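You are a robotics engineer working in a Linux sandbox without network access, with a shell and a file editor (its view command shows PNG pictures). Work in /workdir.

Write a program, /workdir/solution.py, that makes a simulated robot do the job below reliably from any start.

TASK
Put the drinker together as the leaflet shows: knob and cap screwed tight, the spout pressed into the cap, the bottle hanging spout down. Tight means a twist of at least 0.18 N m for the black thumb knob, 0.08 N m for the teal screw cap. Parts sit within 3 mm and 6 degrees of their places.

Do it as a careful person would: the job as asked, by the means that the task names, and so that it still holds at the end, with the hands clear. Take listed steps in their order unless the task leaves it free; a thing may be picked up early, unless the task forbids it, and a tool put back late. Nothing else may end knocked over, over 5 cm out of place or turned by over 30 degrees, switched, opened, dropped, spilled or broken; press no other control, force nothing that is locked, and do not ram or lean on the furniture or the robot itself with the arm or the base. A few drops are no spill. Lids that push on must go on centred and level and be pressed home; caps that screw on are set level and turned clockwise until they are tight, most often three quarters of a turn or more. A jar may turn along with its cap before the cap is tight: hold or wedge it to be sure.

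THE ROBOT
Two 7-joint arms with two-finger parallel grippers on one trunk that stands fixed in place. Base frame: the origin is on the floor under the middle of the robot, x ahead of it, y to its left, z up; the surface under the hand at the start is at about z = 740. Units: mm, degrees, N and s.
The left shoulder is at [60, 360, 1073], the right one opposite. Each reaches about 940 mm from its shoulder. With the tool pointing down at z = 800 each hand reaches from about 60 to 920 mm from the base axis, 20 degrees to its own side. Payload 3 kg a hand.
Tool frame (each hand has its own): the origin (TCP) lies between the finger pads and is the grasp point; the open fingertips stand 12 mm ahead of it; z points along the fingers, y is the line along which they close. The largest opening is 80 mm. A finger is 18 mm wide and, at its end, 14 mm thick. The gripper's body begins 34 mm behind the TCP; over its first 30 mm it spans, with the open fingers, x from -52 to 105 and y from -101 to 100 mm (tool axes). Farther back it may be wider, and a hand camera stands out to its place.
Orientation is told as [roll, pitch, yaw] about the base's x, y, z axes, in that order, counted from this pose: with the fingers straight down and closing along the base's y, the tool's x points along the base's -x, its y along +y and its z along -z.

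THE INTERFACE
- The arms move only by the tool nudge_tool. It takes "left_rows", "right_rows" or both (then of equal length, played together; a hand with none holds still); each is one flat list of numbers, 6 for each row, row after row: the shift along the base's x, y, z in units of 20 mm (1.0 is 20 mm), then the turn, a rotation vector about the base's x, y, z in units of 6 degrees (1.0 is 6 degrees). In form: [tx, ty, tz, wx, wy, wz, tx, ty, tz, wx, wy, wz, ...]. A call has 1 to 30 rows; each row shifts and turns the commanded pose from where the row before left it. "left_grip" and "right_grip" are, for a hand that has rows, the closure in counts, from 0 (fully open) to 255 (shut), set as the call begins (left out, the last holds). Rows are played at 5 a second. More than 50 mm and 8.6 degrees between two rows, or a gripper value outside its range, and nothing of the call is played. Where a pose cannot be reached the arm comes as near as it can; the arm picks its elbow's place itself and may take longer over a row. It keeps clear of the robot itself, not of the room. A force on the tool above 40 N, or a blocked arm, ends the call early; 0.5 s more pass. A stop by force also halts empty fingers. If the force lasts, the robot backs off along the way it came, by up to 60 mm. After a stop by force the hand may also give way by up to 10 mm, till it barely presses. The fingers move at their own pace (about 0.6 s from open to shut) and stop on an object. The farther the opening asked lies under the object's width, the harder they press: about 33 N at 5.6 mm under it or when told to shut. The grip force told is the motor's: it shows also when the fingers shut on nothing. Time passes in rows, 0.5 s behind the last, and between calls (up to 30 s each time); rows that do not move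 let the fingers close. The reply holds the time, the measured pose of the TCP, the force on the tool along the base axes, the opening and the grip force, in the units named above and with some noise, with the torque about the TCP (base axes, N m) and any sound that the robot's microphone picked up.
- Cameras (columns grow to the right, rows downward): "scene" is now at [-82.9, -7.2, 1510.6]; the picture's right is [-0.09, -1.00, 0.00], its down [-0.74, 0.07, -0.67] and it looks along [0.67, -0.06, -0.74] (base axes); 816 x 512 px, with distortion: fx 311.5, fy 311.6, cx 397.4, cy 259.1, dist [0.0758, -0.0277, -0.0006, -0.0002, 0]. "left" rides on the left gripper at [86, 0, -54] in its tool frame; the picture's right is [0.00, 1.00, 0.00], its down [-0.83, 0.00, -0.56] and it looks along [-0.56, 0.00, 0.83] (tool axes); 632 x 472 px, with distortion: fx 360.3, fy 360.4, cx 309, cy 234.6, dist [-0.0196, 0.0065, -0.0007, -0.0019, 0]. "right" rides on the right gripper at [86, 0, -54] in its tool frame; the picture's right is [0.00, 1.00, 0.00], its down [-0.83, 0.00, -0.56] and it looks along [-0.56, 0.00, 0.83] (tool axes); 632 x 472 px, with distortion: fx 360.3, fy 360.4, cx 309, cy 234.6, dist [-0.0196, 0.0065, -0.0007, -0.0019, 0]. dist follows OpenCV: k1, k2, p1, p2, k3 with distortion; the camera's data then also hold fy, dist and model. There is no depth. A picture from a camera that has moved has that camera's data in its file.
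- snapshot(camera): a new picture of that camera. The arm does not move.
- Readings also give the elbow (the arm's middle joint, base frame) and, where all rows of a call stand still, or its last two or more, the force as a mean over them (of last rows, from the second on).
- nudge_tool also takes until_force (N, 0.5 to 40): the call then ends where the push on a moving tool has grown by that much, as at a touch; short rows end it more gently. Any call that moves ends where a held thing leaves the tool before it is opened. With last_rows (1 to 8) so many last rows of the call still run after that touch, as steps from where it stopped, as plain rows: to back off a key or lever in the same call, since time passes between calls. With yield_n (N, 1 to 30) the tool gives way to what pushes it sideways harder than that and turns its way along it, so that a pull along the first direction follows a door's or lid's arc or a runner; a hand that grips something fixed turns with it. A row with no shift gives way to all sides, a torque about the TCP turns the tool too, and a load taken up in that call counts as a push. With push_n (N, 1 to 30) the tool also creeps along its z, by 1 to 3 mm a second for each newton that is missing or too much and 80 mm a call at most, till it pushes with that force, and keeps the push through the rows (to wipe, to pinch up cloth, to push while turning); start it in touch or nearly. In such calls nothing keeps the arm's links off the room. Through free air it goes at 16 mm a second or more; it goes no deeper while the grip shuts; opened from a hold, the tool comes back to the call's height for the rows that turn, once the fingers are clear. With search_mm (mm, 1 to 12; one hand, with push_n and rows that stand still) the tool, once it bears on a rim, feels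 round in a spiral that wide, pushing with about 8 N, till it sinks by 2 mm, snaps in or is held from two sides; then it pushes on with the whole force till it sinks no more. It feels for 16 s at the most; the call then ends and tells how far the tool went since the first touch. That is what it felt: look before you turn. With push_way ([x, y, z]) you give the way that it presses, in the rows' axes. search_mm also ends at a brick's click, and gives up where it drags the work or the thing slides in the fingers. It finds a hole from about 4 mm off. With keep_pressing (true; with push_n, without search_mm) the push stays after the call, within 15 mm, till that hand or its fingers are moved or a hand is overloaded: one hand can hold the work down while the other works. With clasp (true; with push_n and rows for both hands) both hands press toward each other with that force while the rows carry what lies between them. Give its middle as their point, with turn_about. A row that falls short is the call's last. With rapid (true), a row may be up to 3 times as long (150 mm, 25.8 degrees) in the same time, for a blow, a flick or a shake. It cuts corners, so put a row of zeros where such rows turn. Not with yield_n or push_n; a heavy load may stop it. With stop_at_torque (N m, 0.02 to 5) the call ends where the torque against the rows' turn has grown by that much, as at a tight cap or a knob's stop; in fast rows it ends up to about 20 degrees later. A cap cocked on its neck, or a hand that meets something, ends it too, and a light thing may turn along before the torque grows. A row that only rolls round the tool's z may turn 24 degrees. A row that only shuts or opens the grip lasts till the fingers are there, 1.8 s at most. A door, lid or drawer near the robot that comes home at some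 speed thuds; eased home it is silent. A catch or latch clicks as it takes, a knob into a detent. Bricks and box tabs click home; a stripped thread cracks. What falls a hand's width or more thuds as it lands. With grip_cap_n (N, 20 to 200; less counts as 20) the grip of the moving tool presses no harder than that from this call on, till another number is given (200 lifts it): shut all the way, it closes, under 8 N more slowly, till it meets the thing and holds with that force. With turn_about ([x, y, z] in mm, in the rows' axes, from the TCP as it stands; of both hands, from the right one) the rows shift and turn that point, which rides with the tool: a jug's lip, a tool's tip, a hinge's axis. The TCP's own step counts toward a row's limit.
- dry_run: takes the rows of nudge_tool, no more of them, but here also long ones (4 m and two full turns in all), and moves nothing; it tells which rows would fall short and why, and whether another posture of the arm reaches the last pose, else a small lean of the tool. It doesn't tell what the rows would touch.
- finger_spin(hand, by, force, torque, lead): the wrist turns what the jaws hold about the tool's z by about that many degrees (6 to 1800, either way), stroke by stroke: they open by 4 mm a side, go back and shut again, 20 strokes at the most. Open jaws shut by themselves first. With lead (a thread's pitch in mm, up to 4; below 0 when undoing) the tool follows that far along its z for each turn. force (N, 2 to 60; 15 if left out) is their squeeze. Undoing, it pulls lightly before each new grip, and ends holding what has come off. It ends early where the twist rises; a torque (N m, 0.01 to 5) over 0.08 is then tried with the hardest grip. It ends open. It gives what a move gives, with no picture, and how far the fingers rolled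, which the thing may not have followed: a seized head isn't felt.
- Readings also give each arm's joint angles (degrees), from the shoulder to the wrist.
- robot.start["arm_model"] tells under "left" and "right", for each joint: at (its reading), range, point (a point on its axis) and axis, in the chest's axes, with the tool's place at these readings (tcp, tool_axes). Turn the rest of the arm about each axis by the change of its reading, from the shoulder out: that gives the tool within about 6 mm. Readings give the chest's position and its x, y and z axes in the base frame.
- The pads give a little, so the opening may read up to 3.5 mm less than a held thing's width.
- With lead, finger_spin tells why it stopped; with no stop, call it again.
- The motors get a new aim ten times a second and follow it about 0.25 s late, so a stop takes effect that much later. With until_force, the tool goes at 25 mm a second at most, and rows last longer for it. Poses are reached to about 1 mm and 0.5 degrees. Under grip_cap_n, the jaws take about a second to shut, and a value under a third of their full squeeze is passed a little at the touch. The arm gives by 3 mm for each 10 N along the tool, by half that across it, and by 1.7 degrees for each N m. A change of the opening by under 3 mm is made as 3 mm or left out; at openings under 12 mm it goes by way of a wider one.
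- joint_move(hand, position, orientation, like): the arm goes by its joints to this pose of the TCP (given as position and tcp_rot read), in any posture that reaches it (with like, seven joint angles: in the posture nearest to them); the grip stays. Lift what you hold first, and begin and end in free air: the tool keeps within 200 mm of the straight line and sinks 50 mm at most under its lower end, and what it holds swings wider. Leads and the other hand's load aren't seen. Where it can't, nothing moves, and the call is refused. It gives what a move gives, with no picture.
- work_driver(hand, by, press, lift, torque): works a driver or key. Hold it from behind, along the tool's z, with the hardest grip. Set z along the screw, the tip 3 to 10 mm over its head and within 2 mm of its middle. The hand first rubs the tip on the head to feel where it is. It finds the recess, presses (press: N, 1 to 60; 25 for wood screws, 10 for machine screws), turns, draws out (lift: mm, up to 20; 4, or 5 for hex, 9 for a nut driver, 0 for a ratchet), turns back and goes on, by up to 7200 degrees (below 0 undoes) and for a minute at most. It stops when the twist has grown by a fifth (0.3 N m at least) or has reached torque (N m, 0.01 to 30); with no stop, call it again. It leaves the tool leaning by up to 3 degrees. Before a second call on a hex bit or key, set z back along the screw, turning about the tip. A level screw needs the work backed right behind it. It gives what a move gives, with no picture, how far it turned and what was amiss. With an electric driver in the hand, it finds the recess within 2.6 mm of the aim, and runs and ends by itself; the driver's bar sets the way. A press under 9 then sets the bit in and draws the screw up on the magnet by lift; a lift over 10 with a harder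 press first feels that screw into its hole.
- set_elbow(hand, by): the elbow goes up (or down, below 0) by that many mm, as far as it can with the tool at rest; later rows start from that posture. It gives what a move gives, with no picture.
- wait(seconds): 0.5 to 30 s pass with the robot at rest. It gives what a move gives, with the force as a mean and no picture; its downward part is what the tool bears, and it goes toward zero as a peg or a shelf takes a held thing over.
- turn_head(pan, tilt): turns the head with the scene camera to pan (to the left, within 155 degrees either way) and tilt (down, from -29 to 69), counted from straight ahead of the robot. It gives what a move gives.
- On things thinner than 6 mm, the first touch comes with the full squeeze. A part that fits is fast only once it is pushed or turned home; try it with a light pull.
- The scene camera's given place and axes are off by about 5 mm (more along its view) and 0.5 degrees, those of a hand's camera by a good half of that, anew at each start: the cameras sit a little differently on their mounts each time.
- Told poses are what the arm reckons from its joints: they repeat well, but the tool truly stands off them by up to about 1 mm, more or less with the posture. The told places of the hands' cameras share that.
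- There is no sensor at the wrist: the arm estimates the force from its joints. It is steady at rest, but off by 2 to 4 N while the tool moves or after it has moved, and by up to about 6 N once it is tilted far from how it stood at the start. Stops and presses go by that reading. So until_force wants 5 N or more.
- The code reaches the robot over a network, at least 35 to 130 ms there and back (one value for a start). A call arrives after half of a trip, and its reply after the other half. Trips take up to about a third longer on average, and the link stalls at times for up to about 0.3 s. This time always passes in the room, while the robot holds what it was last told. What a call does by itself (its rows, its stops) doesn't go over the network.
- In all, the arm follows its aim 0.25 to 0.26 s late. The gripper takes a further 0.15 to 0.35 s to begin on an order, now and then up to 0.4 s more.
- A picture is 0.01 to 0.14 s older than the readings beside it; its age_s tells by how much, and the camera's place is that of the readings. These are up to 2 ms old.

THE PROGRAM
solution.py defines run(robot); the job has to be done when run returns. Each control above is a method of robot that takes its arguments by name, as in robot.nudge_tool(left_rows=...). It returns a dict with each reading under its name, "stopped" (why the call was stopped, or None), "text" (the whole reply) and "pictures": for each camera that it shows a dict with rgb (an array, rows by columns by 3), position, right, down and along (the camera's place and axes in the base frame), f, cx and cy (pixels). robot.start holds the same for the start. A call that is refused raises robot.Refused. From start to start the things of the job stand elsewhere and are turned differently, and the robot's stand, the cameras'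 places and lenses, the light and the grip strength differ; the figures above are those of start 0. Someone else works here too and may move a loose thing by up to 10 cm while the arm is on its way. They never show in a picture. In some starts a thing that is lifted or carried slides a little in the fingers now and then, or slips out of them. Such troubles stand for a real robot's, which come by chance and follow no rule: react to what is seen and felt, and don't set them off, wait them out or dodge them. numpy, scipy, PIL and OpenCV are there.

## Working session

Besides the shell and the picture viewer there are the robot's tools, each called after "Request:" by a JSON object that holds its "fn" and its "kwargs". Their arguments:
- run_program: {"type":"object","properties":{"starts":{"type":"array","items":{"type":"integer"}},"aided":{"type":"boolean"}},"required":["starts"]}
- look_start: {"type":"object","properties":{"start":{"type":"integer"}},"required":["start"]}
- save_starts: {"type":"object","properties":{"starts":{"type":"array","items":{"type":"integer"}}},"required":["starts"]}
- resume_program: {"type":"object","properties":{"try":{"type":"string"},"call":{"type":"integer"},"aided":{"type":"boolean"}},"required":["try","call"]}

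Start 0 reads:
time_s: 0.0
left_position: [528.8, 155.9, 1096.4]
left_tcp_rot: [0.0, 0.0, 0.0]
left_ft_force: [0.0, 0.0, 0.0]
left_moment: [0.0, 0.0, 0.0]
left_opening: 79.9
left_gripper_force: 0.0
left_joint angles: [18.3, -7.3, 5.0, 123.2, 0.7, 64.1, 23.0]
left_elbow: [96.8, 339.9, 1397.1]
right_position: [590.8, -282.9, 1039.8]
right_tcp_rot: [0.0, 0.0, 0.0]
right_ft_force: [0.0, 0.0, 0.0]
right_moment: [0.0, 0.0, 0.0]
right_opening: 79.9
right_gripper_force: 0.0
right_joint angles: [5.7, 0.0, 2.5, 123.4, 0.0, 56.7, 8.3]
right_elbow: [142.0, -348.0, 1388.9]
chest position: [0.1, -0.0, 1073.1]
chest axes: [[1.0, 0.0, 0.0], [0.0, 1.0, 0.0], [0.0, 0.0, 1.0]]
head pan, tilt: [-5.1, 47.7]
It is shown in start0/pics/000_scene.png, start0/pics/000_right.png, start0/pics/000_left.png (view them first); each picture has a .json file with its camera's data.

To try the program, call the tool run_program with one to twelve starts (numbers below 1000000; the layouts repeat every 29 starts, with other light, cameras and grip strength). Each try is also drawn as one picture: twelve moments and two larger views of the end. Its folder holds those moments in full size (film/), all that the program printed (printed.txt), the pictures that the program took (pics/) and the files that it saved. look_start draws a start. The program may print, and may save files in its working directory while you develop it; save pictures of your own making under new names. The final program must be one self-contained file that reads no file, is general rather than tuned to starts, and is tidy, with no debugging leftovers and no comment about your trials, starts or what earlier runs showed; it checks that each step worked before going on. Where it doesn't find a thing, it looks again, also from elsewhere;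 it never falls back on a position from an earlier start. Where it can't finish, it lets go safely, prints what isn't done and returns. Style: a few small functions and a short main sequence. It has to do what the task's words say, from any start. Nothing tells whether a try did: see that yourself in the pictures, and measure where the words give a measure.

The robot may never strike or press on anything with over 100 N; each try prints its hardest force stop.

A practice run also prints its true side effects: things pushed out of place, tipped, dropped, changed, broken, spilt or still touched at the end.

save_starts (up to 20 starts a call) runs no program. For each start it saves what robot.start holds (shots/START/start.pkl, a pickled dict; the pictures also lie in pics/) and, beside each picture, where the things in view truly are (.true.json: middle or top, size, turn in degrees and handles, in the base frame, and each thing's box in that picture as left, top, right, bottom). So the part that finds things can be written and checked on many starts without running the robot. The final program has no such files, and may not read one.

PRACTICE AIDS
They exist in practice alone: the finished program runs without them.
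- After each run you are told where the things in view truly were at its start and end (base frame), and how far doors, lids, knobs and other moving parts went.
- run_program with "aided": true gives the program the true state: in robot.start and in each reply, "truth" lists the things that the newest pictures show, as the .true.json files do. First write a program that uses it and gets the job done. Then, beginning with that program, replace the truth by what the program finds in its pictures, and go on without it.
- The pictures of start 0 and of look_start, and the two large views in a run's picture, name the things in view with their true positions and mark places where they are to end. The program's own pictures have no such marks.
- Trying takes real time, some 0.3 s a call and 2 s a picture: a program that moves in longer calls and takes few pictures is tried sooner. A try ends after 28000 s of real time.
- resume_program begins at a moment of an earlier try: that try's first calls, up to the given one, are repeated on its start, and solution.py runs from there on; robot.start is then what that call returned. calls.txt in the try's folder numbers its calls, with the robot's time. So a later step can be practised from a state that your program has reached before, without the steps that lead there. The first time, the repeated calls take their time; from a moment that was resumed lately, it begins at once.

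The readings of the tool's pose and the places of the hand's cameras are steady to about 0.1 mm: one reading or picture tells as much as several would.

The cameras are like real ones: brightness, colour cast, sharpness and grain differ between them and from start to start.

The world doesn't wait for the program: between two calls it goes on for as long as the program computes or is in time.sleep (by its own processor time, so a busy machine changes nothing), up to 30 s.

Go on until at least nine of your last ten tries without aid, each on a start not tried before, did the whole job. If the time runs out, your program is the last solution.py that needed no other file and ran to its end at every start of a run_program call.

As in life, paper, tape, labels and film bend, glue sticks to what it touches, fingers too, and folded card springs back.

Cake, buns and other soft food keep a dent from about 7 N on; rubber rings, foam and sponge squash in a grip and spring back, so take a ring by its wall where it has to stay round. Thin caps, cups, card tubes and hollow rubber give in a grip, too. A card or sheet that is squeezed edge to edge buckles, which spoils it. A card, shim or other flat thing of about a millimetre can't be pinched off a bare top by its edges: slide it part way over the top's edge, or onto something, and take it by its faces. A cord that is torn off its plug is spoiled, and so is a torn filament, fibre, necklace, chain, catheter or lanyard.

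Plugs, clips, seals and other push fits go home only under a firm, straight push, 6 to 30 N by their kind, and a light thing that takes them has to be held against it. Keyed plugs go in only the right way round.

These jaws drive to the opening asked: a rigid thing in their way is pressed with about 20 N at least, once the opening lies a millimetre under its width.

```bash
cd /workdir; ls -laR . | head -50; cat start0/pics/*.json; nproc; free -g; python3 -c "import cv2, scipy, numpy; print(cv2.__version__, scipy.__version__, numpy.__version__)"
```

```text
.:
total 16
drwxr-xr-x  4 agent agent 4096 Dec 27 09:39 .
drwxr-xr-x 22 root  root  4096 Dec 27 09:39 ..
drwxr-xr-x  2 agent agent 4096 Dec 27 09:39 pics
drwxr-xr-x  3 agent agent 4096 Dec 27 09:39 start0

./pics:
total 8
drwxr-xr-x 2 agent agent 4096 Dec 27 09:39 .
drwxr-xr-x 4 agent agent 4096 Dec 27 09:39 ..

./start0:
total 12
drwxr-xr-x 3 agent agent 4096 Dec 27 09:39 .
drwxr-xr-x 4 agent agent 4096 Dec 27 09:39 ..
drwxr-xr-x 2 agent agent 4096 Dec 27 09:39 pics

./start0/pics:
total 1388
drwxr-xr-x 2 agent agent   4096 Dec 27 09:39 .
drwxr-xr-x 3 agent agent   4096 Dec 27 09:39 ..
-rw-r--r-- 1 agent agent    271 Jan  1  1970 000_left.json
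-rw-r--r-- 1 agent agent 405671 Jan  1  1970 000_left.png
-rw-r--r-- 1 agent agent    275 Jan  1  1970 000_right.json
-rw-r--r-- 1 agent agent 444550 Jan  1  1970 000_right.png
-rw-r--r-- 1 agent agent    272 Jan  1  1970 000_scene.json
-rw-r--r-- 1 agent agent 540723 Jan  1  1970 000_scene.png
{"position": [441.0, 155.6, 1150.2], "right": [-0.0001, 1.0, 0.001], "down": [0.8265, -0.0004, 0.563], "along": [0.563, 0.0009, -0.8265], "f": 360.3, "cx": 309.0, "cy": 234.6, "fy": 360.4, "dist": [-0.0196, 0.0065, -0.0007, -0.0019, 0], "model": "radial", "age_s": 0.034}{"position": [503.8, -282.4, 1094.0], "right": [-0.0002, 1.0, 0.0017], "down": [0.8269, -0.0009, 0.5623], "along": [0.5623, 0.0015, -0.8269], "f": 360.3, "cx": 309.0, "cy": 234.6, "fy": 360.4, "dist": [-0.0196, 0.0065, -0.0007, -0.0019, 0], "model": "radial", "age_s": 0.042}{"position": [-82.9, -7.2, 1510.6], "right": [-0.0881, -0.9961, 0.0], "down": [-0.7371, 0.0652, -0.6726], "along": [0.67, -0.0593, -0.74], "f": 311.5, "cx": 397.4, "cy": 259.1, "fy": 311.6, "dist": [0.0758, -0.0277, -0.0006, -0.0002, 0], "model": "radial", "age_s": 0.027}2
               total        used        free      shared  buff/cache   available
Mem:               3           0           3           0           0           3
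Swap:              0           0           0
4.12.0 1.16.1 2.3.5
```

View /workdir/start0/pics/000_scene.png

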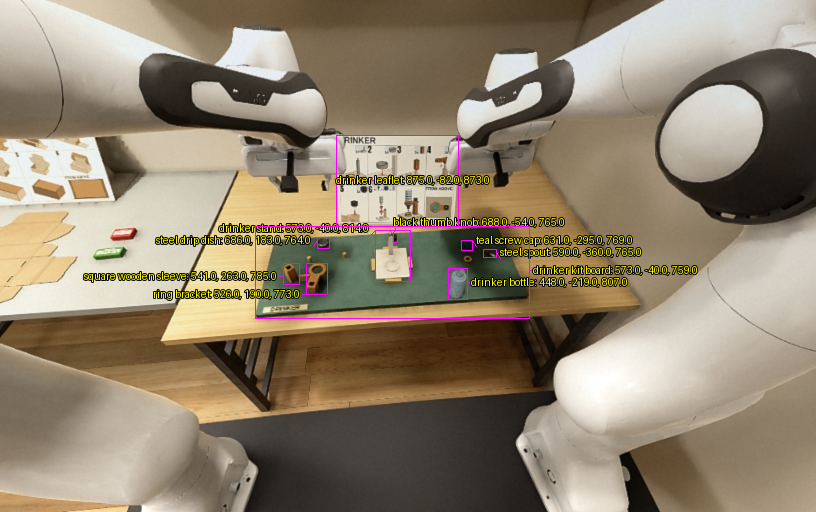

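View /workdir/start0/pics/000_right.png

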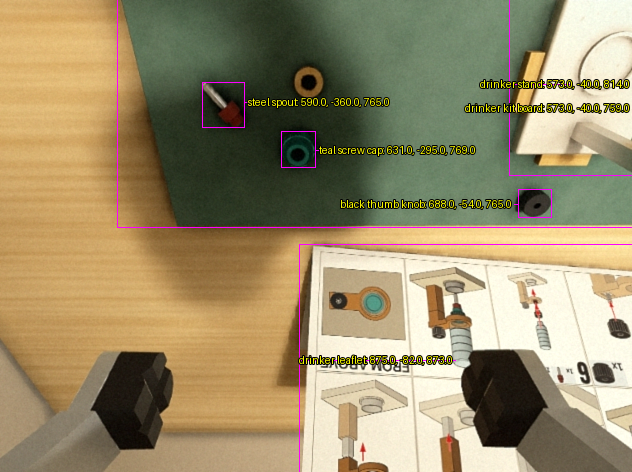

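View /workdir/start0/pics/000_left.png

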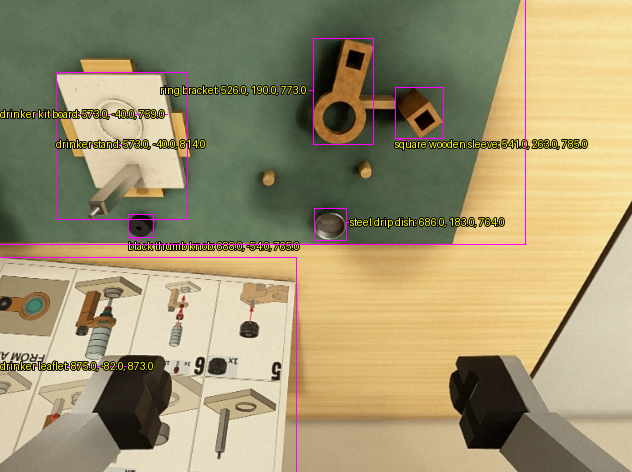

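Request:
{"fn": "save_starts", "kwargs": {"starts": [0,1,2,3,4,5,6,7,8,9,10,11,12,13,14]}}

```text
shots/0: start.pkl, pics/000_scene.true.json, pics/000_right.true.json, pics/000_left.true.json
shots/1: start.pkl, pics/000_scene.true.json, pics/000_right.true.json, pics/000_left.true.json
shots/2: start.pkl, pics/000_scene.true.json, pics/000_right.true.json, pics/000_left.true.json
shots/3: start.pkl, pics/000_scene.true.json, pics/000_right.true.json, pics/000_left.true.json
shots/4: start.pkl, pics/000_scene.true.json, pics/000_right.true.json, pics/000_left.true.json
shots/5: start.pkl, pics/000_scene.true.json, pics/000_right.true.json, pics/000_left.true.json
shots/6: start.pkl, pics/000_scene.true.json, pics/000_right.true.json, pics/000_left.true.json
shots/7: start.pkl, pics/000_scene.true.json, pics/000_right.true.json, pics/000_left.true.json
shots/8: start.pkl, pics/000_scene.true.json, pics/000_right.true.json, pics/000_left.true.json
shots/9: start.pkl, pics/000_scene.true.json, pics/000_right.true.json, pics/000_left.true.json
shots/10: start.pkl, pics/000_scene.true.json, pics/000_right.true.json, pics/000_left.true.json
shots/11: start.pkl, pics/000_scene.true.json, pics/000_right.true.json, pics/000_left.true.json
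shots/12: start.pkl, pics/000_scene.true.json, pics/000_right.true.json, pics/000_left.true.json
shots/13: start.pkl, pics/000_scene.true.json, pics/000_right.true.json, pics/000_left.true.json
shots/14: start.pkl, pics/000_scene.true.json, pics/000_right.true.json, pics/000_left.true.json
```

Request:
{"fn": "look_start", "kwargs": {"start": 1}}

```text
time_s: 0.0
left_position: [576.6, 242.1, 1017.2]
left_tcp_rot: [0.0, 0.0, 0.0]
left_ft_force: [0.0, 0.0, 0.0]
left_moment: [0.0, 0.0, 0.0]
left_opening: 80.0
left_gripper_force: 0.0
left_joint angles: [7.7, 0.5, 5.2, 126.3, -0.1, 53.2, 12.9]
left_elbow: [142.9, 341.2, 1387.9]
right_position: [476.0, -208.2, 1038.8]
right_tcp_rot: [-0.1, -0.2, -0.1]
right_ft_force: [0.0, 0.0, 0.0]
right_moment: [0.0, 0.0, 0.0]
right_opening: 80.0
right_gripper_force: 0.1
right_joint angles: [11.4, -16.0, 8.4, 141.1, 2.7, 54.7, 18.0]
right_elbow: [48.9, -349.9, 1399.1]
chest position: [0.1, -0.1, 1073.0]
chest axes: [[1.0, 0.0004, 0.0], [-0.0004, 1.0, 0.0], [0.0, 0.0, 1.0]]
head pan, tilt: [0.0, 50.5]
pictures: runs/002_start1/pics/000_scene.png, runs/002_start1/pics/000_right.png, runs/002_start1/pics/000_left.png
```

Request:
{"fn": "save_starts", "kwargs": {"starts": [15,16,17,18,19,20,21,22,23,24,25,26,27,28]}}

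```text
shots/15: start.pkl, pics/000_scene.true.json, pics/000_right.true.json, pics/000_left.true.json
shots/16: start.pkl, pics/000_scene.true.json, pics/000_right.true.json, pics/000_left.true.json
shots/17: start.pkl, pics/000_scene.true.json, pics/000_right.true.json, pics/000_left.true.json
shots/18: start.pkl, pics/000_scene.true.json, pics/000_right.true.json, pics/000_left.true.json
shots/19: start.pkl, pics/000_scene.true.json, pics/000_right.true.json, pics/000_left.true.json
shots/20: start.pkl, pics/000_scene.true.json, pics/000_right.true.json, pics/000_left.true.json
shots/21: start.pkl, pics/000_scene.true.json, pics/000_right.true.json, pics/000_left.true.json
shots/22: start.pkl, pics/000_scene.true.json, pics/000_right.true.json, pics/000_left.true.json
shots/23: start.pkl, pics/000_scene.true.json, pics/000_right.true.json, pics/000_left.true.json
shots/24: start.pkl, pics/000_scene.true.json, pics/000_right.true.json, pics/000_left.true.json
shots/25: start.pkl, pics/000_scene.true.json, pics/000_right.true.json, pics/000_left.true.json
shots/26: start.pkl, pics/000_scene.true.json, pics/000_right.true.json, pics/000_left.true.json
shots/27: start.pkl, pics/000_scene.true.json, pics/000_right.true.json, pics/000_left.true.json
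shots/28: start.pkl, pics/000_scene.true.json, pics/000_right.true.json, pics/000_left.true.json
```

```bash
cd /workdir; ls -R shots/0; for c in scene left right; do python3 -c "
import json;d=json.load(open('shots/0/pics/000_$c.true.json'))
print(type(d))
for t in (d if isinstance(d,list) else d.items()): print(t)"; done; python3 -c "
import pickle;d=pickle.load(open('shots/0/start.pkl','rb'))
for k,v in d.items():
    if k=='pictures':
        for c,p in v.items(): print(c,{a:(b if a!='rgb' else b.shape) for a,b in p.items()})
    else: print(k,repr(v))
"
```

```text
shots/0:
pics
start.pkl

shots/0/pics:
000_left.json
000_left.png
000_left.true.json
000_right.json
000_right.png
000_right.true.json
000_scene.json
000_scene.png
000_scene.true.json
<class 'dict'>
('time_s', 0.0)
('things', [{'name': 'steel drip dish', 'centre': [686.0, 183.0, 764.0], 'size': [39.0, 39.0, 14.0], 'yaw': -135.0, 'tilt': 0, 'foot_top_z': [757.0, 771.0], 'box': [317, 237, 329, 248]}, {'name': 'square wooden sleeve', 'centre': [541.0, 263.0, 785.0], 'size': [24.0, 24.0, 56.0], 'yaw': 131.0, 'tilt': 0, 'foot_top_z': [757.0, 813.0], 'box': [283, 263, 299, 284]}, {'name': 'ring bracket', 'centre': [526.0, 190.0, 773.0], 'size': [52.0, 94.0, 32.0], 'yaw': 78.0, 'tilt': 0, 'foot_top_z': [757.0, 789.0], 'box': [306, 263, 327, 294]}, {'name': 'drinker bottle', 'centre': [448.0, -219.0, 807.0], 'size': [42.0, 42.0, 100.0], 'yaw': 101.0, 'tilt': 0, 'foot_top_z': [757.0, 857.0], 'box': [448, 268, 467, 299]}, {'name': 'black thumb knob', 'centre': [688.0, -54.0, 765.0], 'size': [26.0, 26.0, 17.0], 'yaw': 35.0, 'tilt': 0, 'foot_top_z': [757.0, 774.0], 'box': [393, 233, 397, 242]}, {'name': 'teal screw cap', 'centre': [631.0, -295.0, 769.0], 'size': [30.0, 30.0, 24.0], 'yaw': 88.0, 'tilt': 0, 'foot_top_z':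 [757.0, 781.0], 'box': [461, 240, 472, 250]}, {'name': 'steel spout', 'centre': [590.0, -360.0, 765.0], 'size': [17.0, 17.0, 42.0], 'yaw': -142.0, 'tilt': 90, 'foot_top_z': [757.0, 774.0], 'box': [483, 249, 496, 257]}, {'name': 'drinker stand', 'centre': [573.0, -40.0, 814.0], 'size': [104.0, 124.0, 114.0], 'yaw': -90.0, 'tilt': 0, 'foot_top_z': [757.0, 871.0], 'box': [375, 230, 410, 281]}, {'name': 'drinker kit board', 'centre': [573.0, -40.0, 759.0], 'size': [780.0, 300.0, 39.0], 'yaw': -90.0, 'tilt': 0, 'foot_top_z': [740.0, 779.0], 'box': [255, 226, 529, 318]}, {'name': 'drinker leaflet', 'centre': [875.0, -82.0, 873.0], 'size': [420.0, 193.0, 265.0], 'yaw': -96.0, 'tilt': 0, 'foot_top_z': [740.0, 1005.0], 'box': [336, 135, 458, 226]}])
<class 'dict'>
('time_s', 0.0)
('things', [{'name': 'steel drip dish', 'centre': [686.0, 183.0, 764.0], 'size': [39.0, 39.0, 14.0], 'yaw': -135.0, 'tilt': 0, 'foot_top_z': [757.0, 771.0], 'box': [314, 208, 346, 240]}, {'name': 'square wooden sleeve', 'centre': [541.0, 263.0, 785.0], 'size': [24.0, 24.0, 56.0], 'yaw': 131.0, 'tilt': 0, 'foot_top_z': [757.0, 813.0], 'box': [395, 87, 443, 138]}, {'name': 'ring bracket', 'centre': [526.0, 190.0, 773.0], 'size': [52.0, 94.0, 32.0], 'yaw': 78.0, 'tilt': 0, 'foot_top_z': [757.0, 789.0], 'box': [313, 38, 373, 144]}, {'name': 'drinker bottle', 'centre': [448.0, -219.0, 807.0], 'size': [42.0, 42.0, 100.0], 'yaw': 101.0, 'tilt': 0, 'foot_top_z': [757.0, 857.0]}, {'name': 'black thumb knob', 'centre': [688.0, -54.0, 765.0], 'size': [26.0, 26.0, 17.0], 'yaw': 35.0, 'tilt': 0, 'foot_top_z': [757.0, 774.0], 'box': [128, 214, 153, 237]}, {'name': 'teal screw cap', 'centre': [631.0, -295.0, 769.0], 'size': [30.0, 30.0, 24.0], 'yaw': 88.0, 'tilt': 0, 'foot_top_z': [757.0, 781.0]}, {'name': 'steel spout',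 'centre': [590.0, -360.0, 765.0], 'size': [17.0, 17.0, 42.0], 'yaw': -142.0, 'tilt': 90, 'foot_top_z': [757.0, 774.0]}, {'name': 'drinker stand', 'centre': [573.0, -40.0, 814.0], 'size': [104.0, 124.0, 114.0], 'yaw': -90.0, 'tilt': 0, 'foot_top_z': [757.0, 871.0], 'box': [56, 72, 187, 219]}, {'name': 'drinker kit board', 'centre': [573.0, -40.0, 759.0], 'size': [780.0, 300.0, 39.0], 'yaw': -90.0, 'tilt': 0, 'foot_top_z': [740.0, 779.0], 'box': [-21, -12, 525, 244]}, {'name': 'drinker leaflet', 'centre': [875.0, -82.0, 873.0], 'size': [420.0, 193.0, 265.0], 'yaw': -96.0, 'tilt': 0, 'foot_top_z': [740.0, 1005.0], 'box': [-21, 257, 296, 481]}])
<class 'dict'>
('time_s', 0.0)
('things', [{'name': 'steel drip dish', 'centre': [686.0, 183.0, 764.0], 'size': [39.0, 39.0, 14.0], 'yaw': -135.0, 'tilt': 0, 'foot_top_z': [757.0, 771.0]}, {'name': 'square wooden sleeve', 'centre': [541.0, 263.0, 785.0], 'size': [24.0, 24.0, 56.0], 'yaw': 131.0, 'tilt': 0, 'foot_top_z': [757.0, 813.0]}, {'name': 'ring bracket', 'centre': [526.0, 190.0, 773.0], 'size': [52.0, 94.0, 32.0], 'yaw': 78.0, 'tilt': 0, 'foot_top_z': [757.0, 789.0]}, {'name': 'drinker bottle', 'centre': [448.0, -219.0, 807.0], 'size': [42.0, 42.0, 100.0], 'yaw': 101.0, 'tilt': 0, 'foot_top_z': [757.0, 857.0]}, {'name': 'black thumb knob', 'centre': [688.0, -54.0, 765.0], 'size': [26.0, 26.0, 17.0], 'yaw': 35.0, 'tilt': 0, 'foot_top_z': [757.0, 774.0], 'box': [518, 189, 551, 217]}, {'name': 'teal screw cap', 'centre': [631.0, -295.0, 769.0], 'size': [30.0, 30.0, 24.0], 'yaw': 88.0, 'tilt': 0, 'foot_top_z': [757.0, 781.0], 'box': [281, 131, 315, 167]}, {'name': 'steel spout', 'centre': [590.0, -360.0, 765.0], 'size': [17.0, 17.0, 42.0], 'yaw': -142.0, 'tilt': 90, 'foot_top_z': [757.0, 774.0], 'box': [202, 82, 244, 127]}, {'name':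 'drinker stand', 'centre': [573.0, -40.0, 814.0], 'size': [104.0, 124.0, 114.0], 'yaw': -90.0, 'tilt': 0, 'foot_top_z': [757.0, 871.0], 'box': [509, -5, 636, 175]}, {'name': 'drinker kit board', 'centre': [573.0, -40.0, 759.0], 'size': [780.0, 300.0, 39.0], 'yaw': -90.0, 'tilt': 0, 'foot_top_z': [740.0, 779.0], 'box': [117, -12, 636, 227]}, {'name': 'drinker leaflet', 'centre': [875.0, -82.0, 873.0], 'size': [420.0, 193.0, 265.0], 'yaw': -96.0, 'tilt': 0, 'foot_top_z': [740.0, 1005.0], 'box': [299, 244, 636, 481]}])
stopped None
text 'time_s: 0.0\nleft_position: [528.8, 155.9, 1096.4]\nleft_tcp_rot: [0.0, 0.0, 0.0]\nleft_ft_force: [0.0, 0.0, 0.0]\nleft_moment: [0.0, 0.0, 0.0]\nleft_opening: 79.9\nleft_gripper_force: 0.0\nleft_joint angles: [18.3, -7.3, 5.0, 123.2, 0.7, 64.1, 23.0]\nleft_elbow: [96.8, 339.9, 1397.1]\nright_position: [590.8, -282.9, 1039.8]\nright_tcp_rot: [0.0, 0.0, 0.0]\nright_ft_force: [0.0, 0.0, 0.0]\nright_moment: [0.0, 0.0, 0.0]\nright_opening: 79.9\nright_gripper_force: 0.0\nright_joint angles: [5.7, 0.0, 2.5, 123.4, 0.0, 56.7, 8.3]\nright_elbow: [142.0, -348.0, 1388.9]\nchest position: [0.1, -0.0, 1073.1]\nchest axes: [[1.0, 0.0, 0.0], [0.0, 1.0, 0.0], [0.0, 0.0, 1.0]]\nhead pan, tilt: [-5.1, 47.7]'
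time_s 0.0
left_position [528.8, 155.9, 1096.4]
left_tcp_rot [0.0, 0.0, 0.0]
left_ft_force [0.0, 0.0, 0.0]
left_moment [0.0, 0.0, 0.0]
left_opening 79.9
left_gripper_force 0.0
left_joint angles [18.3, -7.3, 5.0, 123.2, 0.7, 64.1, 23.0]
left_elbow [96.8, 339.9, 1397.1]
right_position [590.8, -282.9, 1039.8]
right_tcp_rot [0.0, 0.0, 0.0]
right_ft_force [0.0, 0.0, 0.0]
right_moment [0.0, 0.0, 0.0]
right_opening 79.9
right_gripper_force 0.0
right_joint angles [5.7, 0.0, 2.5, 123.4, 0.0, 56.7, 8.3]
right_elbow [142.0, -348.0, 1388.9]
chest position [0.1, -0.0, 1073.1]
chest axes [[1.0, 0.0, 0.0], [0.0, 1.0, 0.0], [0.0, 0.0, 1.0]]
head pan, tilt [-5.1, 47.7]
scene {'position': array([ -82.9,   -7.2, 1510.6]), 'right': array([-0.0881, -0.9961,  0.    ]), 'down': array([-0.7371,  0.0652, -0.6726]), 'along': array([ 0.67  , -0.0593, -0.74  ]), 'f': 311.5, 'cx': 397.4, 'cy': 259.1, 'fy': 311.6, 'dist': array([ 0.0758, -0.0277, -0.0006, -0.0002,  0.    ]), 'model': 'radial', 'age_s': 0.027, 'rgb': (512, 816, 3)}
right {'position': array([ 503.8, -282.4, 1094. ]), 'right': array([-2.0e-04,  1.0e+00,  1.7e-03]), 'down': array([ 0.8269, -0.0009,  0.5623]), 'along': array([ 0.5623,  0.0015, -0.8269]), 'f': 360.3, 'cx': 309.0, 'cy': 234.6, 'fy': 360.4, 'dist': array([-0.0196,  0.0065, -0.0007, -0.0019,  0.    ]), 'model': 'radial', 'age_s': 0.042, 'rgb': (472, 632, 3)}
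left {'position': array([ 441. ,  155.6, 1150.2]), 'right': array([-1.e-04,  1.e+00,  1.e-03]), 'down': array([ 8.265e-01, -4.000e-04,  5.630e-01]), 'along': array([ 0.563 ,  0.0009, -0.8265]), 'f': 360.3, 'cx': 309.0, 'cy': 234.6, 'fy': 360.4, 'dist': array([-0.0196,  0.0065, -0.0007, -0.0019,  0.    ]), 'model': 'radial', 'age_s': 0.034, 'rgb': (472, 632, 3)}
arm_model {'left': {'at': [18.33, -7.32, 5.01, 123.16, 0.71, 64.13, 22.95], 'range': [[-164.0, 164.0], [-99.0, 99.0], [-164.0, 164.0], [6.0, 174.0], [-164.0, 164.0], [-33.0, 179.0], [-209.0, 119.0]], 'point': [[60.0, 360.0, 0.0], [60.0, 360.0, 0.0], [21.8, 372.7, 313.4], [96.9, 340.2, 323.9], [447.7, 190.2, 230.6], [447.7, 190.2, 230.6], [528.7, 155.8, 123.6]], 'axis': [[0.0, 0.0, -1.0], [0.3145, 0.9492, 0.0], [0.121, -0.0401, -0.9918], [0.3956, 0.9184, 0.0111], [-0.8283, 0.3515, 0.4363], [0.3906, 0.9206, -0.0001], [-0.0001, 0.0001, 1.0]], 'slides': [False, False, False, False, False, False, False], 'tcp': [528.7, 155.8, 23.6], 'tool_axes': [[-1.0, 0.0007, -0.0001], [0.0007, 1.0, -0.0001], [0.0001, -0.0001, -1.0]]}, 'right': {'at': [5.73, -0.03, 2.53, 123.38, 0.02, 56.69, 8.27], 'range': [[-164.0, 164.0], [-99.0, 99.0], [-164.0, 164.0], [6.0, 174.0], [-164.0, 164.0], [-33.0, 179.0], [-209.0, 119.0]], 'point': [[60.0, -360.0, 0.0], [60.0, -360.0, 0.0], [59.9, -360.0, 316.0], [141.5, -348.2, 316.0], [503.8, -295.6, 173.8], [503.8, -295.6, 173.8], [590.8, -283.0, 66.8]], 'axis': [[0.0, 0.0, 1.0], [-0.0998, 0.995, 0.0], [-0.0004, 0.0, 1.0], [-0.1436, 0.9896, 0.0], [0.8267, 0.1199, -0.5498], [-0.1434, 0.9897, 0.0003], [-0.0007, 0.0002, -1.0]], 'slides': [False, False, False, False, False, False, False], 'tcp': [590.8, -283.0, -33.2], 'tool_axes': [[-1.0, 0.0005, 0.0007], [0.0004, 1.0, 0.0002], [-0.0007, 0.0002, -1.0]]}}
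```

View /workdir/runs/002_start1/pics/000_scene.png

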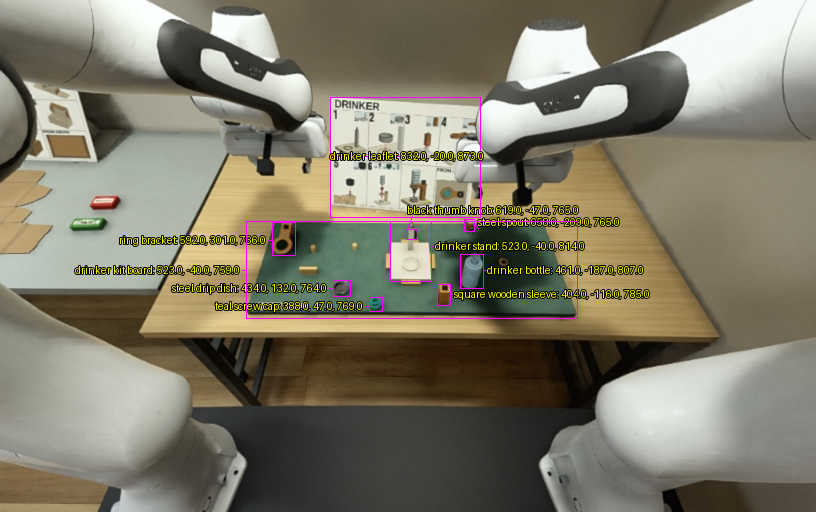

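```bash
cd /workdir; cat > lst.py <<'E'
import json,pickle
names={}
for s in range(29):
    d=json.load(open(f'shots/{s}/pics/000_scene.true.json'))
    st=pickle.load(open(f'shots/{s}/start.pkl','rb'))
    for t in d['things']:
        names.setdefault(t['name'],[]).append((s,t['centre'],t['size'],t['yaw'],t['tilt'],t['foot_top_z'],{k:v for k,v in t.items() if k not in('name','centre','size','yaw','tilt','foot_top_z','box')}))
for n,l in names.items():
    print(n,len(l))
    for r in l: print('  ',r[0],*[int(v) for v in r[1]],'|',*[int(v) for v in r[2]],'| yaw',int(r[3]),'tilt',r[4],[int(v) for v in r[5]],r[6] or '')
E
python3 lst.py
```

```text
steel drip dish 29
   0 686 183 764 | 39 39 14 | yaw -135 tilt 0 [757, 771] 
   1 434 132 764 | 39 39 14 | yaw 58 tilt 0 [757, 771] 
   2 454 42 764 | 39 39 14 | yaw -76 tilt 0 [757, 771] 
   3 539 148 764 | 39 39 14 | yaw -56 tilt 0 [757, 771] 
   4 436 -135 764 | 39 39 14 | yaw 174 tilt 0 [757, 771] 
   5 793 -63 764 | 39 39 14 | yaw -94 tilt 0 [757, 771] 
   6 464 64 764 | 39 39 14 | yaw 28 tilt 0 [757, 771] 
   7 583 239 764 | 39 39 14 | yaw 153 tilt 0 [757, 771] 
   8 486 -27 764 | 39 39 14 | yaw -66 tilt 0 [757, 771] 
   9 515 0 764 | 39 39 14 | yaw -112 tilt 0 [757, 771] 
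   10 497 190 764 | 39 39 14 | yaw 45 tilt 0 [757, 771] 
   11 733 5 764 | 39 39 14 | yaw 96 tilt 0 [757, 771] 
   12 549 194 764 | 39 39 14 | yaw 139 tilt 0 [757, 771] 
   13 511 -6 764 | 39 39 14 | yaw -171 tilt 0 [757, 771] 
   14 534 261 764 | 39 39 14 | yaw 4 tilt 0 [757, 771] 
   15 502 -82 764 | 39 39 14 | yaw -36 tilt 0 [757, 771] 
   16 394 71 764 | 39 39 14 | yaw 160 tilt 0 [757, 771] 
   17 794 -52 764 | 39 39 14 | yaw -39 tilt 0 [757, 771] 
   18 571 176 764 | 39 39 14 | yaw -108 tilt 0 [757, 771] 
   19 440 107 764 | 39 39 14 | yaw -64 tilt 0 [757, 771] 
   20 516 236 764 | 39 39 14 | yaw 99 tilt 0 [757, 771] 
   21 726 96 764 | 39 39 14 | yaw 94 tilt 0 [757, 771] 
   22 581 335 764 | 39 39 14 | yaw -80 tilt 0 [757, 771] 
   23 397 2 764 | 39 39 14 | yaw 62 tilt 0 [757, 771] 
   24 463 -63 764 | 39 39 14 | yaw 46 tilt 0 [757, 771] 
   25 588 74 764 | 39 39 14 | yaw -156 tilt 0 [757, 771] 
   26 583 61 764 | 39 39 14 | yaw 6 tilt 0 [757, 771] 
   27 682 0 764 | 39 39 14 | yaw 162 tilt 0 [757, 771] 
   28 611 73 764 | 39 39 14 | yaw 146 tilt 0 [757, 771] 
square wooden sleeve 29
   0 541 263 785 | 24 24 56 | yaw 131 tilt 0 [757, 813] 
   1 404 -116 785 | 24 24 56 | yaw -90 tilt 0 [757, 813] 
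   2 619 -171 785 | 24 24 56 | yaw -112 tilt 0 [757, 813] 
   3 716 201 785 | 24 24 56 | yaw 78 tilt 0 [757, 813] 
   4 692 -24 785 | 24 24 56 | yaw 116 tilt 0 [757, 813] 
   5 619 160 785 | 24 24 56 | yaw -8 tilt 0 [757, 813] 
   6 354 24 785 | 24 24 56 | yaw 140 tilt 0 [757, 813] 
   7 523 -150 785 | 24 24 56 | yaw -149 tilt 0 [757, 813] 
   8 722 -270 785 | 24 24 56 | yaw -51 tilt 0 [757, 813] 
   9 577 156 785 | 24 24 56 | yaw -6 tilt 0 [757, 813] 
   10 735 271 752 | 24 24 56 | yaw 88 tilt 90 [740, 764] 
   11 750 -143 785 | 24 24 56 | yaw -148 tilt 0 [757, 813] 
   12 530 32 785 | 24 24 56 | yaw 9 tilt 0 [757, 813] 
   13 538 214 785 | 24 24 56 | yaw -132 tilt 0 [757, 813] 
   14 582 351 785 | 24 24 56 | yaw -73 tilt 0 [757, 813] 
   15 757 -50 785 | 24 24 56 | yaw -125 tilt 0 [757, 813] 
   16 473 248 785 | 24 24 56 | yaw -5 tilt 0 [757, 813] 
   17 610 320 785 | 24 24 56 | yaw 160 tilt 0 [757, 813] 
   18 434 -29 785 | 24 24 56 | yaw -95 tilt 0 [757, 813] 
   19 510 223 785 | 24 24 56 | yaw 91 tilt 0 [757, 813] 
   20 501 93 785 | 24 24 56 | yaw 42 tilt 0 [757, 813] 
   21 644 191 785 | 24 24 56 | yaw 71 tilt 0 [757, 813] 
   22 618 -96 785 | 24 24 56 | yaw 65 tilt 0 [757, 813] 
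   23 666 203 785 | 24 24 56 | yaw 123 tilt 0 [757, 813] 
   24 466 20 785 | 24 24 56 | yaw 20 tilt 0 [757, 813] 
   25 464 219 785 | 24 24 56 | yaw -131 tilt 0 [757, 813] 
   26 554 132 785 | 24 24 56 | yaw 60 tilt 0 [757, 813] 
   27 629 380 785 | 24 24 56 | yaw 87 tilt 0 [757, 813] 
   28 493 10 785 | 24 24 56 | yaw -45 tilt 0 [757, 813] 
ring bracket 29
   0 526 190 773 | 52 94 32 | yaw 78 tilt 0 [757, 789] 
   1 592 301 766 | 52 94 32 | yaw -96 tilt 18 [736, 795] 
   2 478 248 766 | 52 94 32 | yaw -64 tilt 18 [736, 795] 
   3 647 248 766 | 52 94 32 | yaw -171 tilt 18 [736, 795] 
   4 528 216 773 | 52 94 32 | yaw -107 tilt 0 [757, 789] 
   5 741 226 766 | 52 94 32 | yaw -15 tilt 18 [736, 795] 
   6 632 216 760 | 52 94 32 | yaw 100 tilt 32 [721, 798] 
   7 424 246 766 | 52 94 32 | yaw -112 tilt 18 [736, 795] 
   8 564 117 766 | 52 94 32 | yaw -5 tilt 18 [736, 795] 
   9 625 416 766 | 52 94 32 | yaw 135 tilt 18 [736, 795] 
   10 383 187 766 | 52 94 32 | yaw 176 tilt 18 [736, 795] 
   11 629 300 766 | 52 94 32 | yaw -171 tilt 18 [736, 795] 
   12 592 318 766 | 52 94 32 | yaw -104 tilt 18 [736, 795] 
   13 803 235 758 | 52 94 32 | yaw 97 tilt 30 [719, 797] 
   14 535 148 766 | 52 94 32 | yaw -170 tilt 18 [736, 795] 
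   15 596 189 766 | 52 94 32 | yaw 57 tilt 18 [736, 795] 
   16 592 165 766 | 52 94 32 | yaw 150 tilt 18 [736, 795] 
   17 697 360 766 | 52 94 32 | yaw -151 tilt 18 [736, 795] 
   18 658 353 766 | 52 94 32 | yaw -97 tilt 18 [736, 795] 
   19 394 -77 754 | 52 94 32 | yaw 90 tilt 4 [735, 774] 
   20 657 386 769 | 52 94 32 | yaw -68 tilt 25 [732, 805] 
   21 562 237 773 | 52 94 32 | yaw -174 tilt 0 [757, 789] 
   22 635 220 766 | 52 94 32 | yaw -90 tilt 18 [736, 795] 
   23 553 358 766 | 52 94 32 | yaw 75 tilt 18 [736, 795] 
   24 586 82 771 | 52 94 32 | yaw 158 tilt 6 [750, 791] 
   25 319 174 760 | 52 94 32 | yaw -59 tilt 32 [721, 798] 
   26 603 303 766 | 52 94 32 | yaw -179 tilt 18 [736, 795] 
   27 544 198 766 | 52 94 32 | yaw 54 tilt 18 [736, 795] 
   28 451 208 773 | 52 94 32 | yaw 88 tilt 0 [757, 789] 
drinker bottle 29
   0 448 -219 807 | 42 42 100 | yaw 101 tilt 0 [757, 857] 
   1 461 -187 807 | 42 42 100 | yaw -41 tilt 0 [757, 857] 
   2 465 -106 807 | 42 42 100 | yaw -60 tilt 0 [757, 857] 
   3 628 -274 807 | 42 42 100 | yaw -95 tilt 0 [757, 857] 
   4 553 121 807 | 42 42 100 | yaw -25 tilt 0 [757, 857] 
   5 666 -107 807 | 42 42 100 | yaw 140 tilt 0 [757, 857] 
   6 404 -403 807 | 42 42 100 | yaw -97 tilt 0 [757, 857] 
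   7 378 33 807 | 42 42 100 | yaw -113 tilt 0 [757, 857] 
   8 548 -302 807 | 42 42 100 | yaw -125 tilt 0 [757, 857] 
   9 686 -127 807 | 42 42 100 | yaw -46 tilt 0 [757, 857] 
   10 540 -165 807 | 42 42 100 | yaw -61 tilt 0 [757, 857] 
   11 677 76 807 | 42 42 100 | yaw -163 tilt 0 [757, 857] 
   12 593 119 807 | 42 42 100 | yaw 105 tilt 0 [757, 857] 
   13 749 -49 807 | 42 42 100 | yaw 101 tilt 0 [757, 857] 
   14 677 -199 807 | 42 42 100 | yaw 165 tilt 0 [757, 857] 
   15 571 -255 807 | 42 42 100 | yaw 53 tilt 0 [757, 857] 
   16 431 -252 807 | 42 42 100 | yaw 110 tilt 0 [757, 857] 
   17 538 90 807 | 42 42 100 | yaw 147 tilt 0 [757, 857] 
   18 577 -128 807 | 42 42 100 | yaw -86 tilt 0 [757, 857] 
   19 499 -334 807 | 42 42 100 | yaw -14 tilt 0 [757, 857] 
   20 681 -204 807 | 42 42 100 | yaw 65 tilt 0 [757, 857] 
   21 702 -198 807 | 42 42 100 | yaw -94 tilt 0 [757, 857] 
   22 691 -100 807 | 42 42 100 | yaw -40 tilt 0 [757, 857] 
   23 385 90 807 | 42 42 100 | yaw -47 tilt 0 [757, 857] 
   24 455 -197 807 | 42 42 100 | yaw -68 tilt 0 [757, 857] 
   25 325 -13 807 | 42 42 100 | yaw 147 tilt 0 [757, 857] 
   26 674 -208 807 | 42 42 100 | yaw 132 tilt 0 [757, 857] 
   27 609 -272 807 | 42 42 100 | yaw 45 tilt 0 [757, 857] 
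   28 653 -281 807 | 42 42 100 | yaw -20 tilt 0 [757, 857] 
black thumb knob 29
   0 688 -54 765 | 26 26 17 | yaw 35 tilt 0 [757, 774] 
   1 619 -47 765 | 26 26 17 | yaw -31 tilt 0 [757, 774] 
   2 707 212 765 | 26 26 17 | yaw 126 tilt 0 [757, 774] 
   3 537 214 765 | 26 26 17 | yaw 21 tilt 0 [757, 774] 
   4 690 102 765 | 26 26 17 | yaw 34 tilt 0 [757, 774] 
   5 576 -29 765 | 26 26 17 | yaw -98 tilt 0 [757, 774] 
   6 431 132 765 | 26 26 17 | yaw -131 tilt 0 [757, 774] 
   7 516 311 765 | 26 26 17 | yaw -142 tilt 0 [757, 774] 
   8 715 8 765 | 26 26 17 | yaw -90 tilt 0 [757, 774] 
   9 730 319 765 | 26 26 17 | yaw -107 tilt 0 [757, 774] 
   10 656 87 765 | 26 26 17 | yaw -88 tilt 0 [757, 774] 
   11 754 228 765 | 26 26 17 | yaw 122 tilt 0 [757, 774] 
   12 744 278 765 | 26 26 17 | yaw 126 tilt 0 [757, 774] 
   13 488 65 765 | 26 26 17 | yaw -121 tilt 0 [757, 774] 
   14 669 329 765 | 26 26 17 | yaw -121 tilt 0 [757, 774] 
   15 719 15 765 | 26 26 17 | yaw -61 tilt 0 [757, 774] 
   16 518 -2 765 | 26 26 17 | yaw -162 tilt 0 [757, 774] 
   17 812 31 765 | 26 26 17 | yaw -99 tilt 0 [757, 774] 
   18 577 349 765 | 26 26 17 | yaw 2 tilt 0 [757, 774] 
   19 557 296 765 | 26 26 17 | yaw -145 tilt 0 [757, 774] 
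   20 541 402 765 | 26 26 17 | yaw -128 tilt 0 [757, 774] 
   21 817 272 748 | 26 26 17 | yaw 109 tilt 180 [740, 757] 
   22 447 10 765 | 26 26 17 | yaw -171 tilt 0 [757, 774] 
   23 667 -121 765 | 26 26 17 | yaw -111 tilt 0 [757, 774] 
   24 455 180 765 | 26 26 17 | yaw -74 tilt 0 [757, 774] 
   25 418 295 765 | 26 26 17 | yaw 83 tilt 0 [757, 774] 
   26 516 52 765 | 26 26 17 | yaw -92 tilt 0 [757, 774] 
   27 546 -34 765 | 26 26 17 | yaw -113 tilt 0 [757, 774] 
   28 667 -19 765 | 26 26 17 | yaw -112 tilt 0 [757, 774] 
teal screw cap 29
   0 631 -295 769 | 30 30 24 | yaw 88 tilt 0 [757, 781] 
   1 388 47 769 | 30 30 24 | yaw 22 tilt 0 [757, 781] 
   2 669 -11 769 | 30 30 24 | yaw -162 tilt 0 [757, 781] 
   3 639 -88 769 | 30 30 24 | yaw 65 tilt 0 [757, 781] 
   4 504 -256 769 | 30 30 24 | yaw 175 tilt 0 [757, 781] 
   5 703 137 769 | 30 30 24 | yaw -33 tilt 0 [757, 781] 
   6 355 -254 769 | 30 30 24 | yaw 161 tilt 0 [757, 781] 
   7 521 94 769 | 30 30 24 | yaw -70 tilt 0 [757, 781] 
   8 676 -331 769 | 30 30 24 | yaw 93 tilt 0 [757, 781] 
   9 539 -163 769 | 30 30 24 | yaw -36 tilt 0 [757, 781] 
   10 623 -264 769 | 30 30 24 | yaw -27 tilt 0 [757, 781] 
   11 686 -327 769 | 30 30 24 | yaw -141 tilt 0 [757, 781] 
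   12 675 -255 769 | 30 30 24 | yaw 58 tilt 0 [757, 781] 
   13 671 -246 769 | 30 30 24 | yaw 93 tilt 0 [757, 781] 
   14 701 121 769 | 30 30 24 | yaw 60 tilt 0 [757, 781] 
   15 572 -192 769 | 30 30 24 | yaw -117 tilt 0 [757, 781] 
   16 630 -98 769 | 30 30 24 | yaw 64 tilt 0 [757, 781] 
   17 760 -284 769 | 30 30 24 | yaw 143 tilt 0 [757, 781] 
   18 705 -125 769 | 30 30 24 | yaw 90 tilt 0 [757, 781] 
   19 646 57 769 | 30 30 24 | yaw -127 tilt 0 [757, 781] 
   20 578 -205 769 | 30 30 24 | yaw -139 tilt 0 [757, 781] 
   21 508 -196 769 | 30 30 24 | yaw 120 tilt 0 [757, 781] 
   22 445 -205 769 | 30 30 24 | yaw -148 tilt 0 [757, 781] 
   23 481 -180 769 | 30 30 24 | yaw -134 tilt 0 [757, 781] 
   24 461 111 769 | 30 30 24 | yaw -80 tilt 0 [757, 781] 
   25 355 -146 769 | 30 30 24 | yaw -134 tilt 0 [757, 781] 
   26 444 -181 769 | 30 30 24 | yaw 62 tilt 0 [757, 781] 
   27 634 -109 769 | 30 30 24 | yaw 135 tilt 0 [757, 781] 
   28 599 -358 769 | 30 30 24 | yaw 122 tilt 0 [757, 781] 
steel spout 29
   0 590 -360 765 | 17 17 42 | yaw -142 tilt 90 [757, 774] 
   1 658 -209 765 | 17 17 42 | yaw 23 tilt 90 [757, 774] 
   2 445 -19 765 | 17 17 42 | yaw 105 tilt 90 [757, 774] 
   3 427 -85 765 | 17 17 42 | yaw 138 tilt 90 [757, 774] 
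   4 548 -124 765 | 17 17 42 | yaw 127 tilt 90 [757, 774] 
   5 565 -106 765 | 17 17 42 | yaw 19 tilt 90 [757, 774] 
   6 594 -93 765 | 17 17 42 | yaw 71 tilt 90 [755, 775] 
   7 589 -287 765 | 17 17 42 | yaw 10 tilt 90 [757, 774] 
   8 754 -147 765 | 17 17 42 | yaw -155 tilt 90 [757, 774] 
   9 760 -34 765 | 17 17 42 | yaw -164 tilt 90 [757, 774] 
   10 662 36 765 | 17 17 42 | yaw 170 tilt 90 [757, 774] 
   11 517 -76 765 | 17 17 42 | yaw -143 tilt 90 [757, 774] 
   12 760 -105 765 | 17 17 42 | yaw -18 tilt 90 [757, 774] 
   13 495 -94 765 | 17 17 42 | yaw -61 tilt 90 [755, 775] 
   14 767 -80 765 | 17 17 42 | yaw -86 tilt 90 [757, 774] 
   15 739 100 765 | 17 17 42 | yaw -162 tilt 90 [757, 774] 
   16 373 -122 765 | 17 17 42 | yaw -131 tilt 90 [757, 774] 
   17 696 -167 765 | 17 17 42 | yaw -47 tilt 90 [757, 774] 
   18 704 81 765 | 17 17 42 | yaw 11 tilt 90 [757, 774] 
   19 583 -197 765 | 17 17 42 | yaw 32 tilt 90 [757, 774] 
   20 568 8 765 | 17 17 42 | yaw -59 tilt 90 [757, 774] 
   21 621 -200 765 | 17 17 42 | yaw 73 tilt 90 [757, 774] 
   22 548 -306 765 | 17 17 42 | yaw -86 tilt 90 [757, 774] 
   23 431 -258 765 | 17 17 42 | yaw 119 tilt 90 [757, 774] 
   24 603 -379 765 | 17 17 42 | yaw -95 tilt 90 [757, 774] 
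   25 504 -112 765 | 17 17 42 | yaw 67 tilt 90 [755, 775] 
   26 488 -123 765 | 17 17 42 | yaw 67 tilt 90 [757, 774] 
   27 507 -189 765 | 17 17 42 | yaw -164 tilt 90 [757, 774] 
   28 405 -312 765 | 17 17 42 | yaw 30 tilt 90 [757, 774] 
drinker stand 28
   0 573 -40 814 | 104 124 114 | yaw -90 tilt 0 [757, 871] 
   1 523 -40 814 | 104 124 114 | yaw -90 tilt 0 [757, 871] 
   2 573 10 814 | 104 124 114 | yaw -90 tilt 0 [757, 871] 
   3 573 10 814 | 104 124 114 | yaw -90 tilt 0 [757, 871] 
   4 573 -40 814 | 104 124 114 | yaw -90 tilt 0 [757, 871] 
   5 673 10 814 | 104 124 114 | yaw -90 tilt 0 [757, 871] 
   6 473 -90 814 | 104 124 114 | yaw -90 tilt 0 [757, 871] 
   7 523 10 814 | 104 124 114 | yaw -90 tilt 0 [757, 871] 
   8 623 -90 814 | 104 124 114 | yaw -90 tilt 0 [757, 871] 
   9 623 60 814 | 104 124 114 | yaw -90 tilt 0 [757, 871] 
   10 523 10 814 | 104 124 114 | yaw -90 tilt 0 [757, 871] 
   11 623 -40 814 | 104 124 114 | yaw -90 tilt 0 [757, 871] 
   12 623 10 814 | 104 124 114 | yaw -90 tilt 0 [757, 871] 
   13 623 -40 814 | 104 124 114 | yaw -90 tilt 0 [757, 871] 
   15 623 60 814 | 104 124 114 | yaw -90 tilt 0 [757, 871] 
   16 523 -90 814 | 104 124 114 | yaw -90 tilt 0 [757, 871] 
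   17 673 10 814 | 104 124 114 | yaw -90 tilt 0 [757, 871] 
   18 573 60 814 | 104 124 114 | yaw -90 tilt 0 [757, 871] 
   19 523 -40 814 | 104 124 114 | yaw -90 tilt 0 [757, 871] 
   20 623 110 814 | 104 124 114 | yaw -90 tilt 0 [757, 871] 
   21 623 10 814 | 104 124 114 | yaw -90 tilt 0 [757, 871] 
   22 573 10 814 | 104 124 114 | yaw -90 tilt 0 [757, 871] 
   23 523 10 814 | 104 124 114 | yaw -90 tilt 0 [757, 871] 
   24 573 -40 814 | 104 124 114 | yaw -90 tilt 0 [757, 871] 
   25 473 10 814 | 104 124 114 | yaw -90 tilt 0 [757, 871] 
   26 573 -40 814 | 104 124 114 | yaw -90 tilt 0 [757, 871] 
   27 573 60 814 | 104 124 114 | yaw -90 tilt 0 [757, 871] 
   28 523 -90 814 | 104 124 114 | yaw -90 tilt 0 [757, 871] 
drinker kit board 28
   0 573 -40 759 | 780 300 39 | yaw -90 tilt 0 [740, 779] 
   1 523 -40 759 | 780 300 39 | yaw -90 tilt 0 [740, 779] 
   2 573 10 759 | 780 300 39 | yaw -90 tilt 0 [740, 779] 
   3 573 10 759 | 780 300 39 | yaw -90 tilt 0 [740, 779] 
   4 573 -40 759 | 780 300 39 | yaw -90 tilt 0 [740, 779] 
   5 673 10 759 | 780 300 39 | yaw -90 tilt 0 [740, 779] 
   6 473 -90 759 | 780 300 39 | yaw -90 tilt 0 [740, 779] 
   7 523 10 759 | 780 300 39 | yaw -90 tilt 0 [740, 779] 
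   8 623 -90 759 | 780 300 39 | yaw -90 tilt 0 [740, 779] 
   9 623 60 759 | 780 300 39 | yaw -90 tilt 0 [740, 779] 
   10 523 10 759 | 780 300 39 | yaw -90 tilt 0 [740, 779] 
   11 623 -40 759 | 780 300 39 | yaw -90 tilt 0 [740, 779] 
   12 623 10 759 | 780 300 39 | yaw -90 tilt 0 [740, 779] 
   13 623 -40 759 | 780 300 39 | yaw -90 tilt 0 [740, 779] 
   15 623 60 759 | 780 300 39 | yaw -90 tilt 0 [740, 779] 
   16 523 -90 759 | 780 300 39 | yaw -90 tilt 0 [740, 779] 
   17 673 10 759 | 780 300 39 | yaw -90 tilt 0 [740, 779] 
   18 573 60 759 | 780 300 39 | yaw -90 tilt 0 [740, 779] 
   19 523 -40 759 | 780 300 39 | yaw -90 tilt 0 [740, 779] 
   20 623 110 759 | 780 300 39 | yaw -90 tilt 0 [740, 779] 
   21 623 10 759 | 780 300 39 | yaw -90 tilt 0 [740, 779] 
   22 573 10 759 | 780 300 39 | yaw -90 tilt 0 [740, 779] 
   23 523 10 759 | 780 300 39 | yaw -90 tilt 0 [740, 779] 
   24 573 -40 759 | 780 300 39 | yaw -90 tilt 0 [740, 779] 
   25 473 10 759 | 780 300 39 | yaw -90 tilt 0 [740, 779] 
   26 573 -40 759 | 780 300 39 | yaw -90 tilt 0 [740, 779] 
   27 573 60 759 | 780 300 39 | yaw -90 tilt 0 [740, 779] 
   28 523 -90 759 | 780 300 39 | yaw -90 tilt 0 [740, 779] 
drinker leaflet 19
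   0 875 -82 873 | 420 193 265 | yaw -96 tilt 0 [740, 1005] 
   1 832 -20 873 | 420 193 265 | yaw -96 tilt 0 [740, 1005] 
   2 861 27 873 | 420 193 265 | yaw -96 tilt 0 [740, 1005] 
   3 871 -5 873 | 420 193 265 | yaw -83 tilt 0 [740, 1005] 
   4 871 -30 873 | 420 193 265 | yaw -91 tilt 0 [740, 1005] 
   6 755 -58 873 | 420 193 265 | yaw -86 tilt 0 [740, 1005] 
   7 813 -2 873 | 420 193 265 | yaw -89 tilt 0 [740, 1005] 
   8 916 -107 873 | 420 193 265 | yaw -94 tilt 0 [740, 1005] 
   10 834 -4 873 | 420 193 265 | yaw -93 tilt 0 [740, 1005] 
   11 912 -143 873 | 420 193 265 | yaw -87 tilt 0 [740, 1005] 
   12 916 108 873 | 420 193 265 | yaw -87 tilt 0 [740, 1005] 
   16 815 -172 873 | 420 193 265 | yaw -90 tilt 0 [740, 1005] 
   19 818 -67 873 | 420 193 265 | yaw -95 tilt 0 [740, 1005] 
   21 910 -40 873 | 420 193 265 | yaw -93 tilt 0 [740, 1005] 
   22 865 21 873 | 420 193 265 | yaw -86 tilt 0 [740, 1005] 
   23 820 -14 873 | 420 193 265 | yaw -83 tilt 0 [740, 1005] 
   24 884 -71 873 | 420 193 265 | yaw -91 tilt 0 [740, 1005] 
   25 762 99 873 | 420 193 265 | yaw -91 tilt 0 [740, 1005] 
   28 817 -5 873 | 420 193 265 | yaw -96 tilt 0 [740, 1005] 
```

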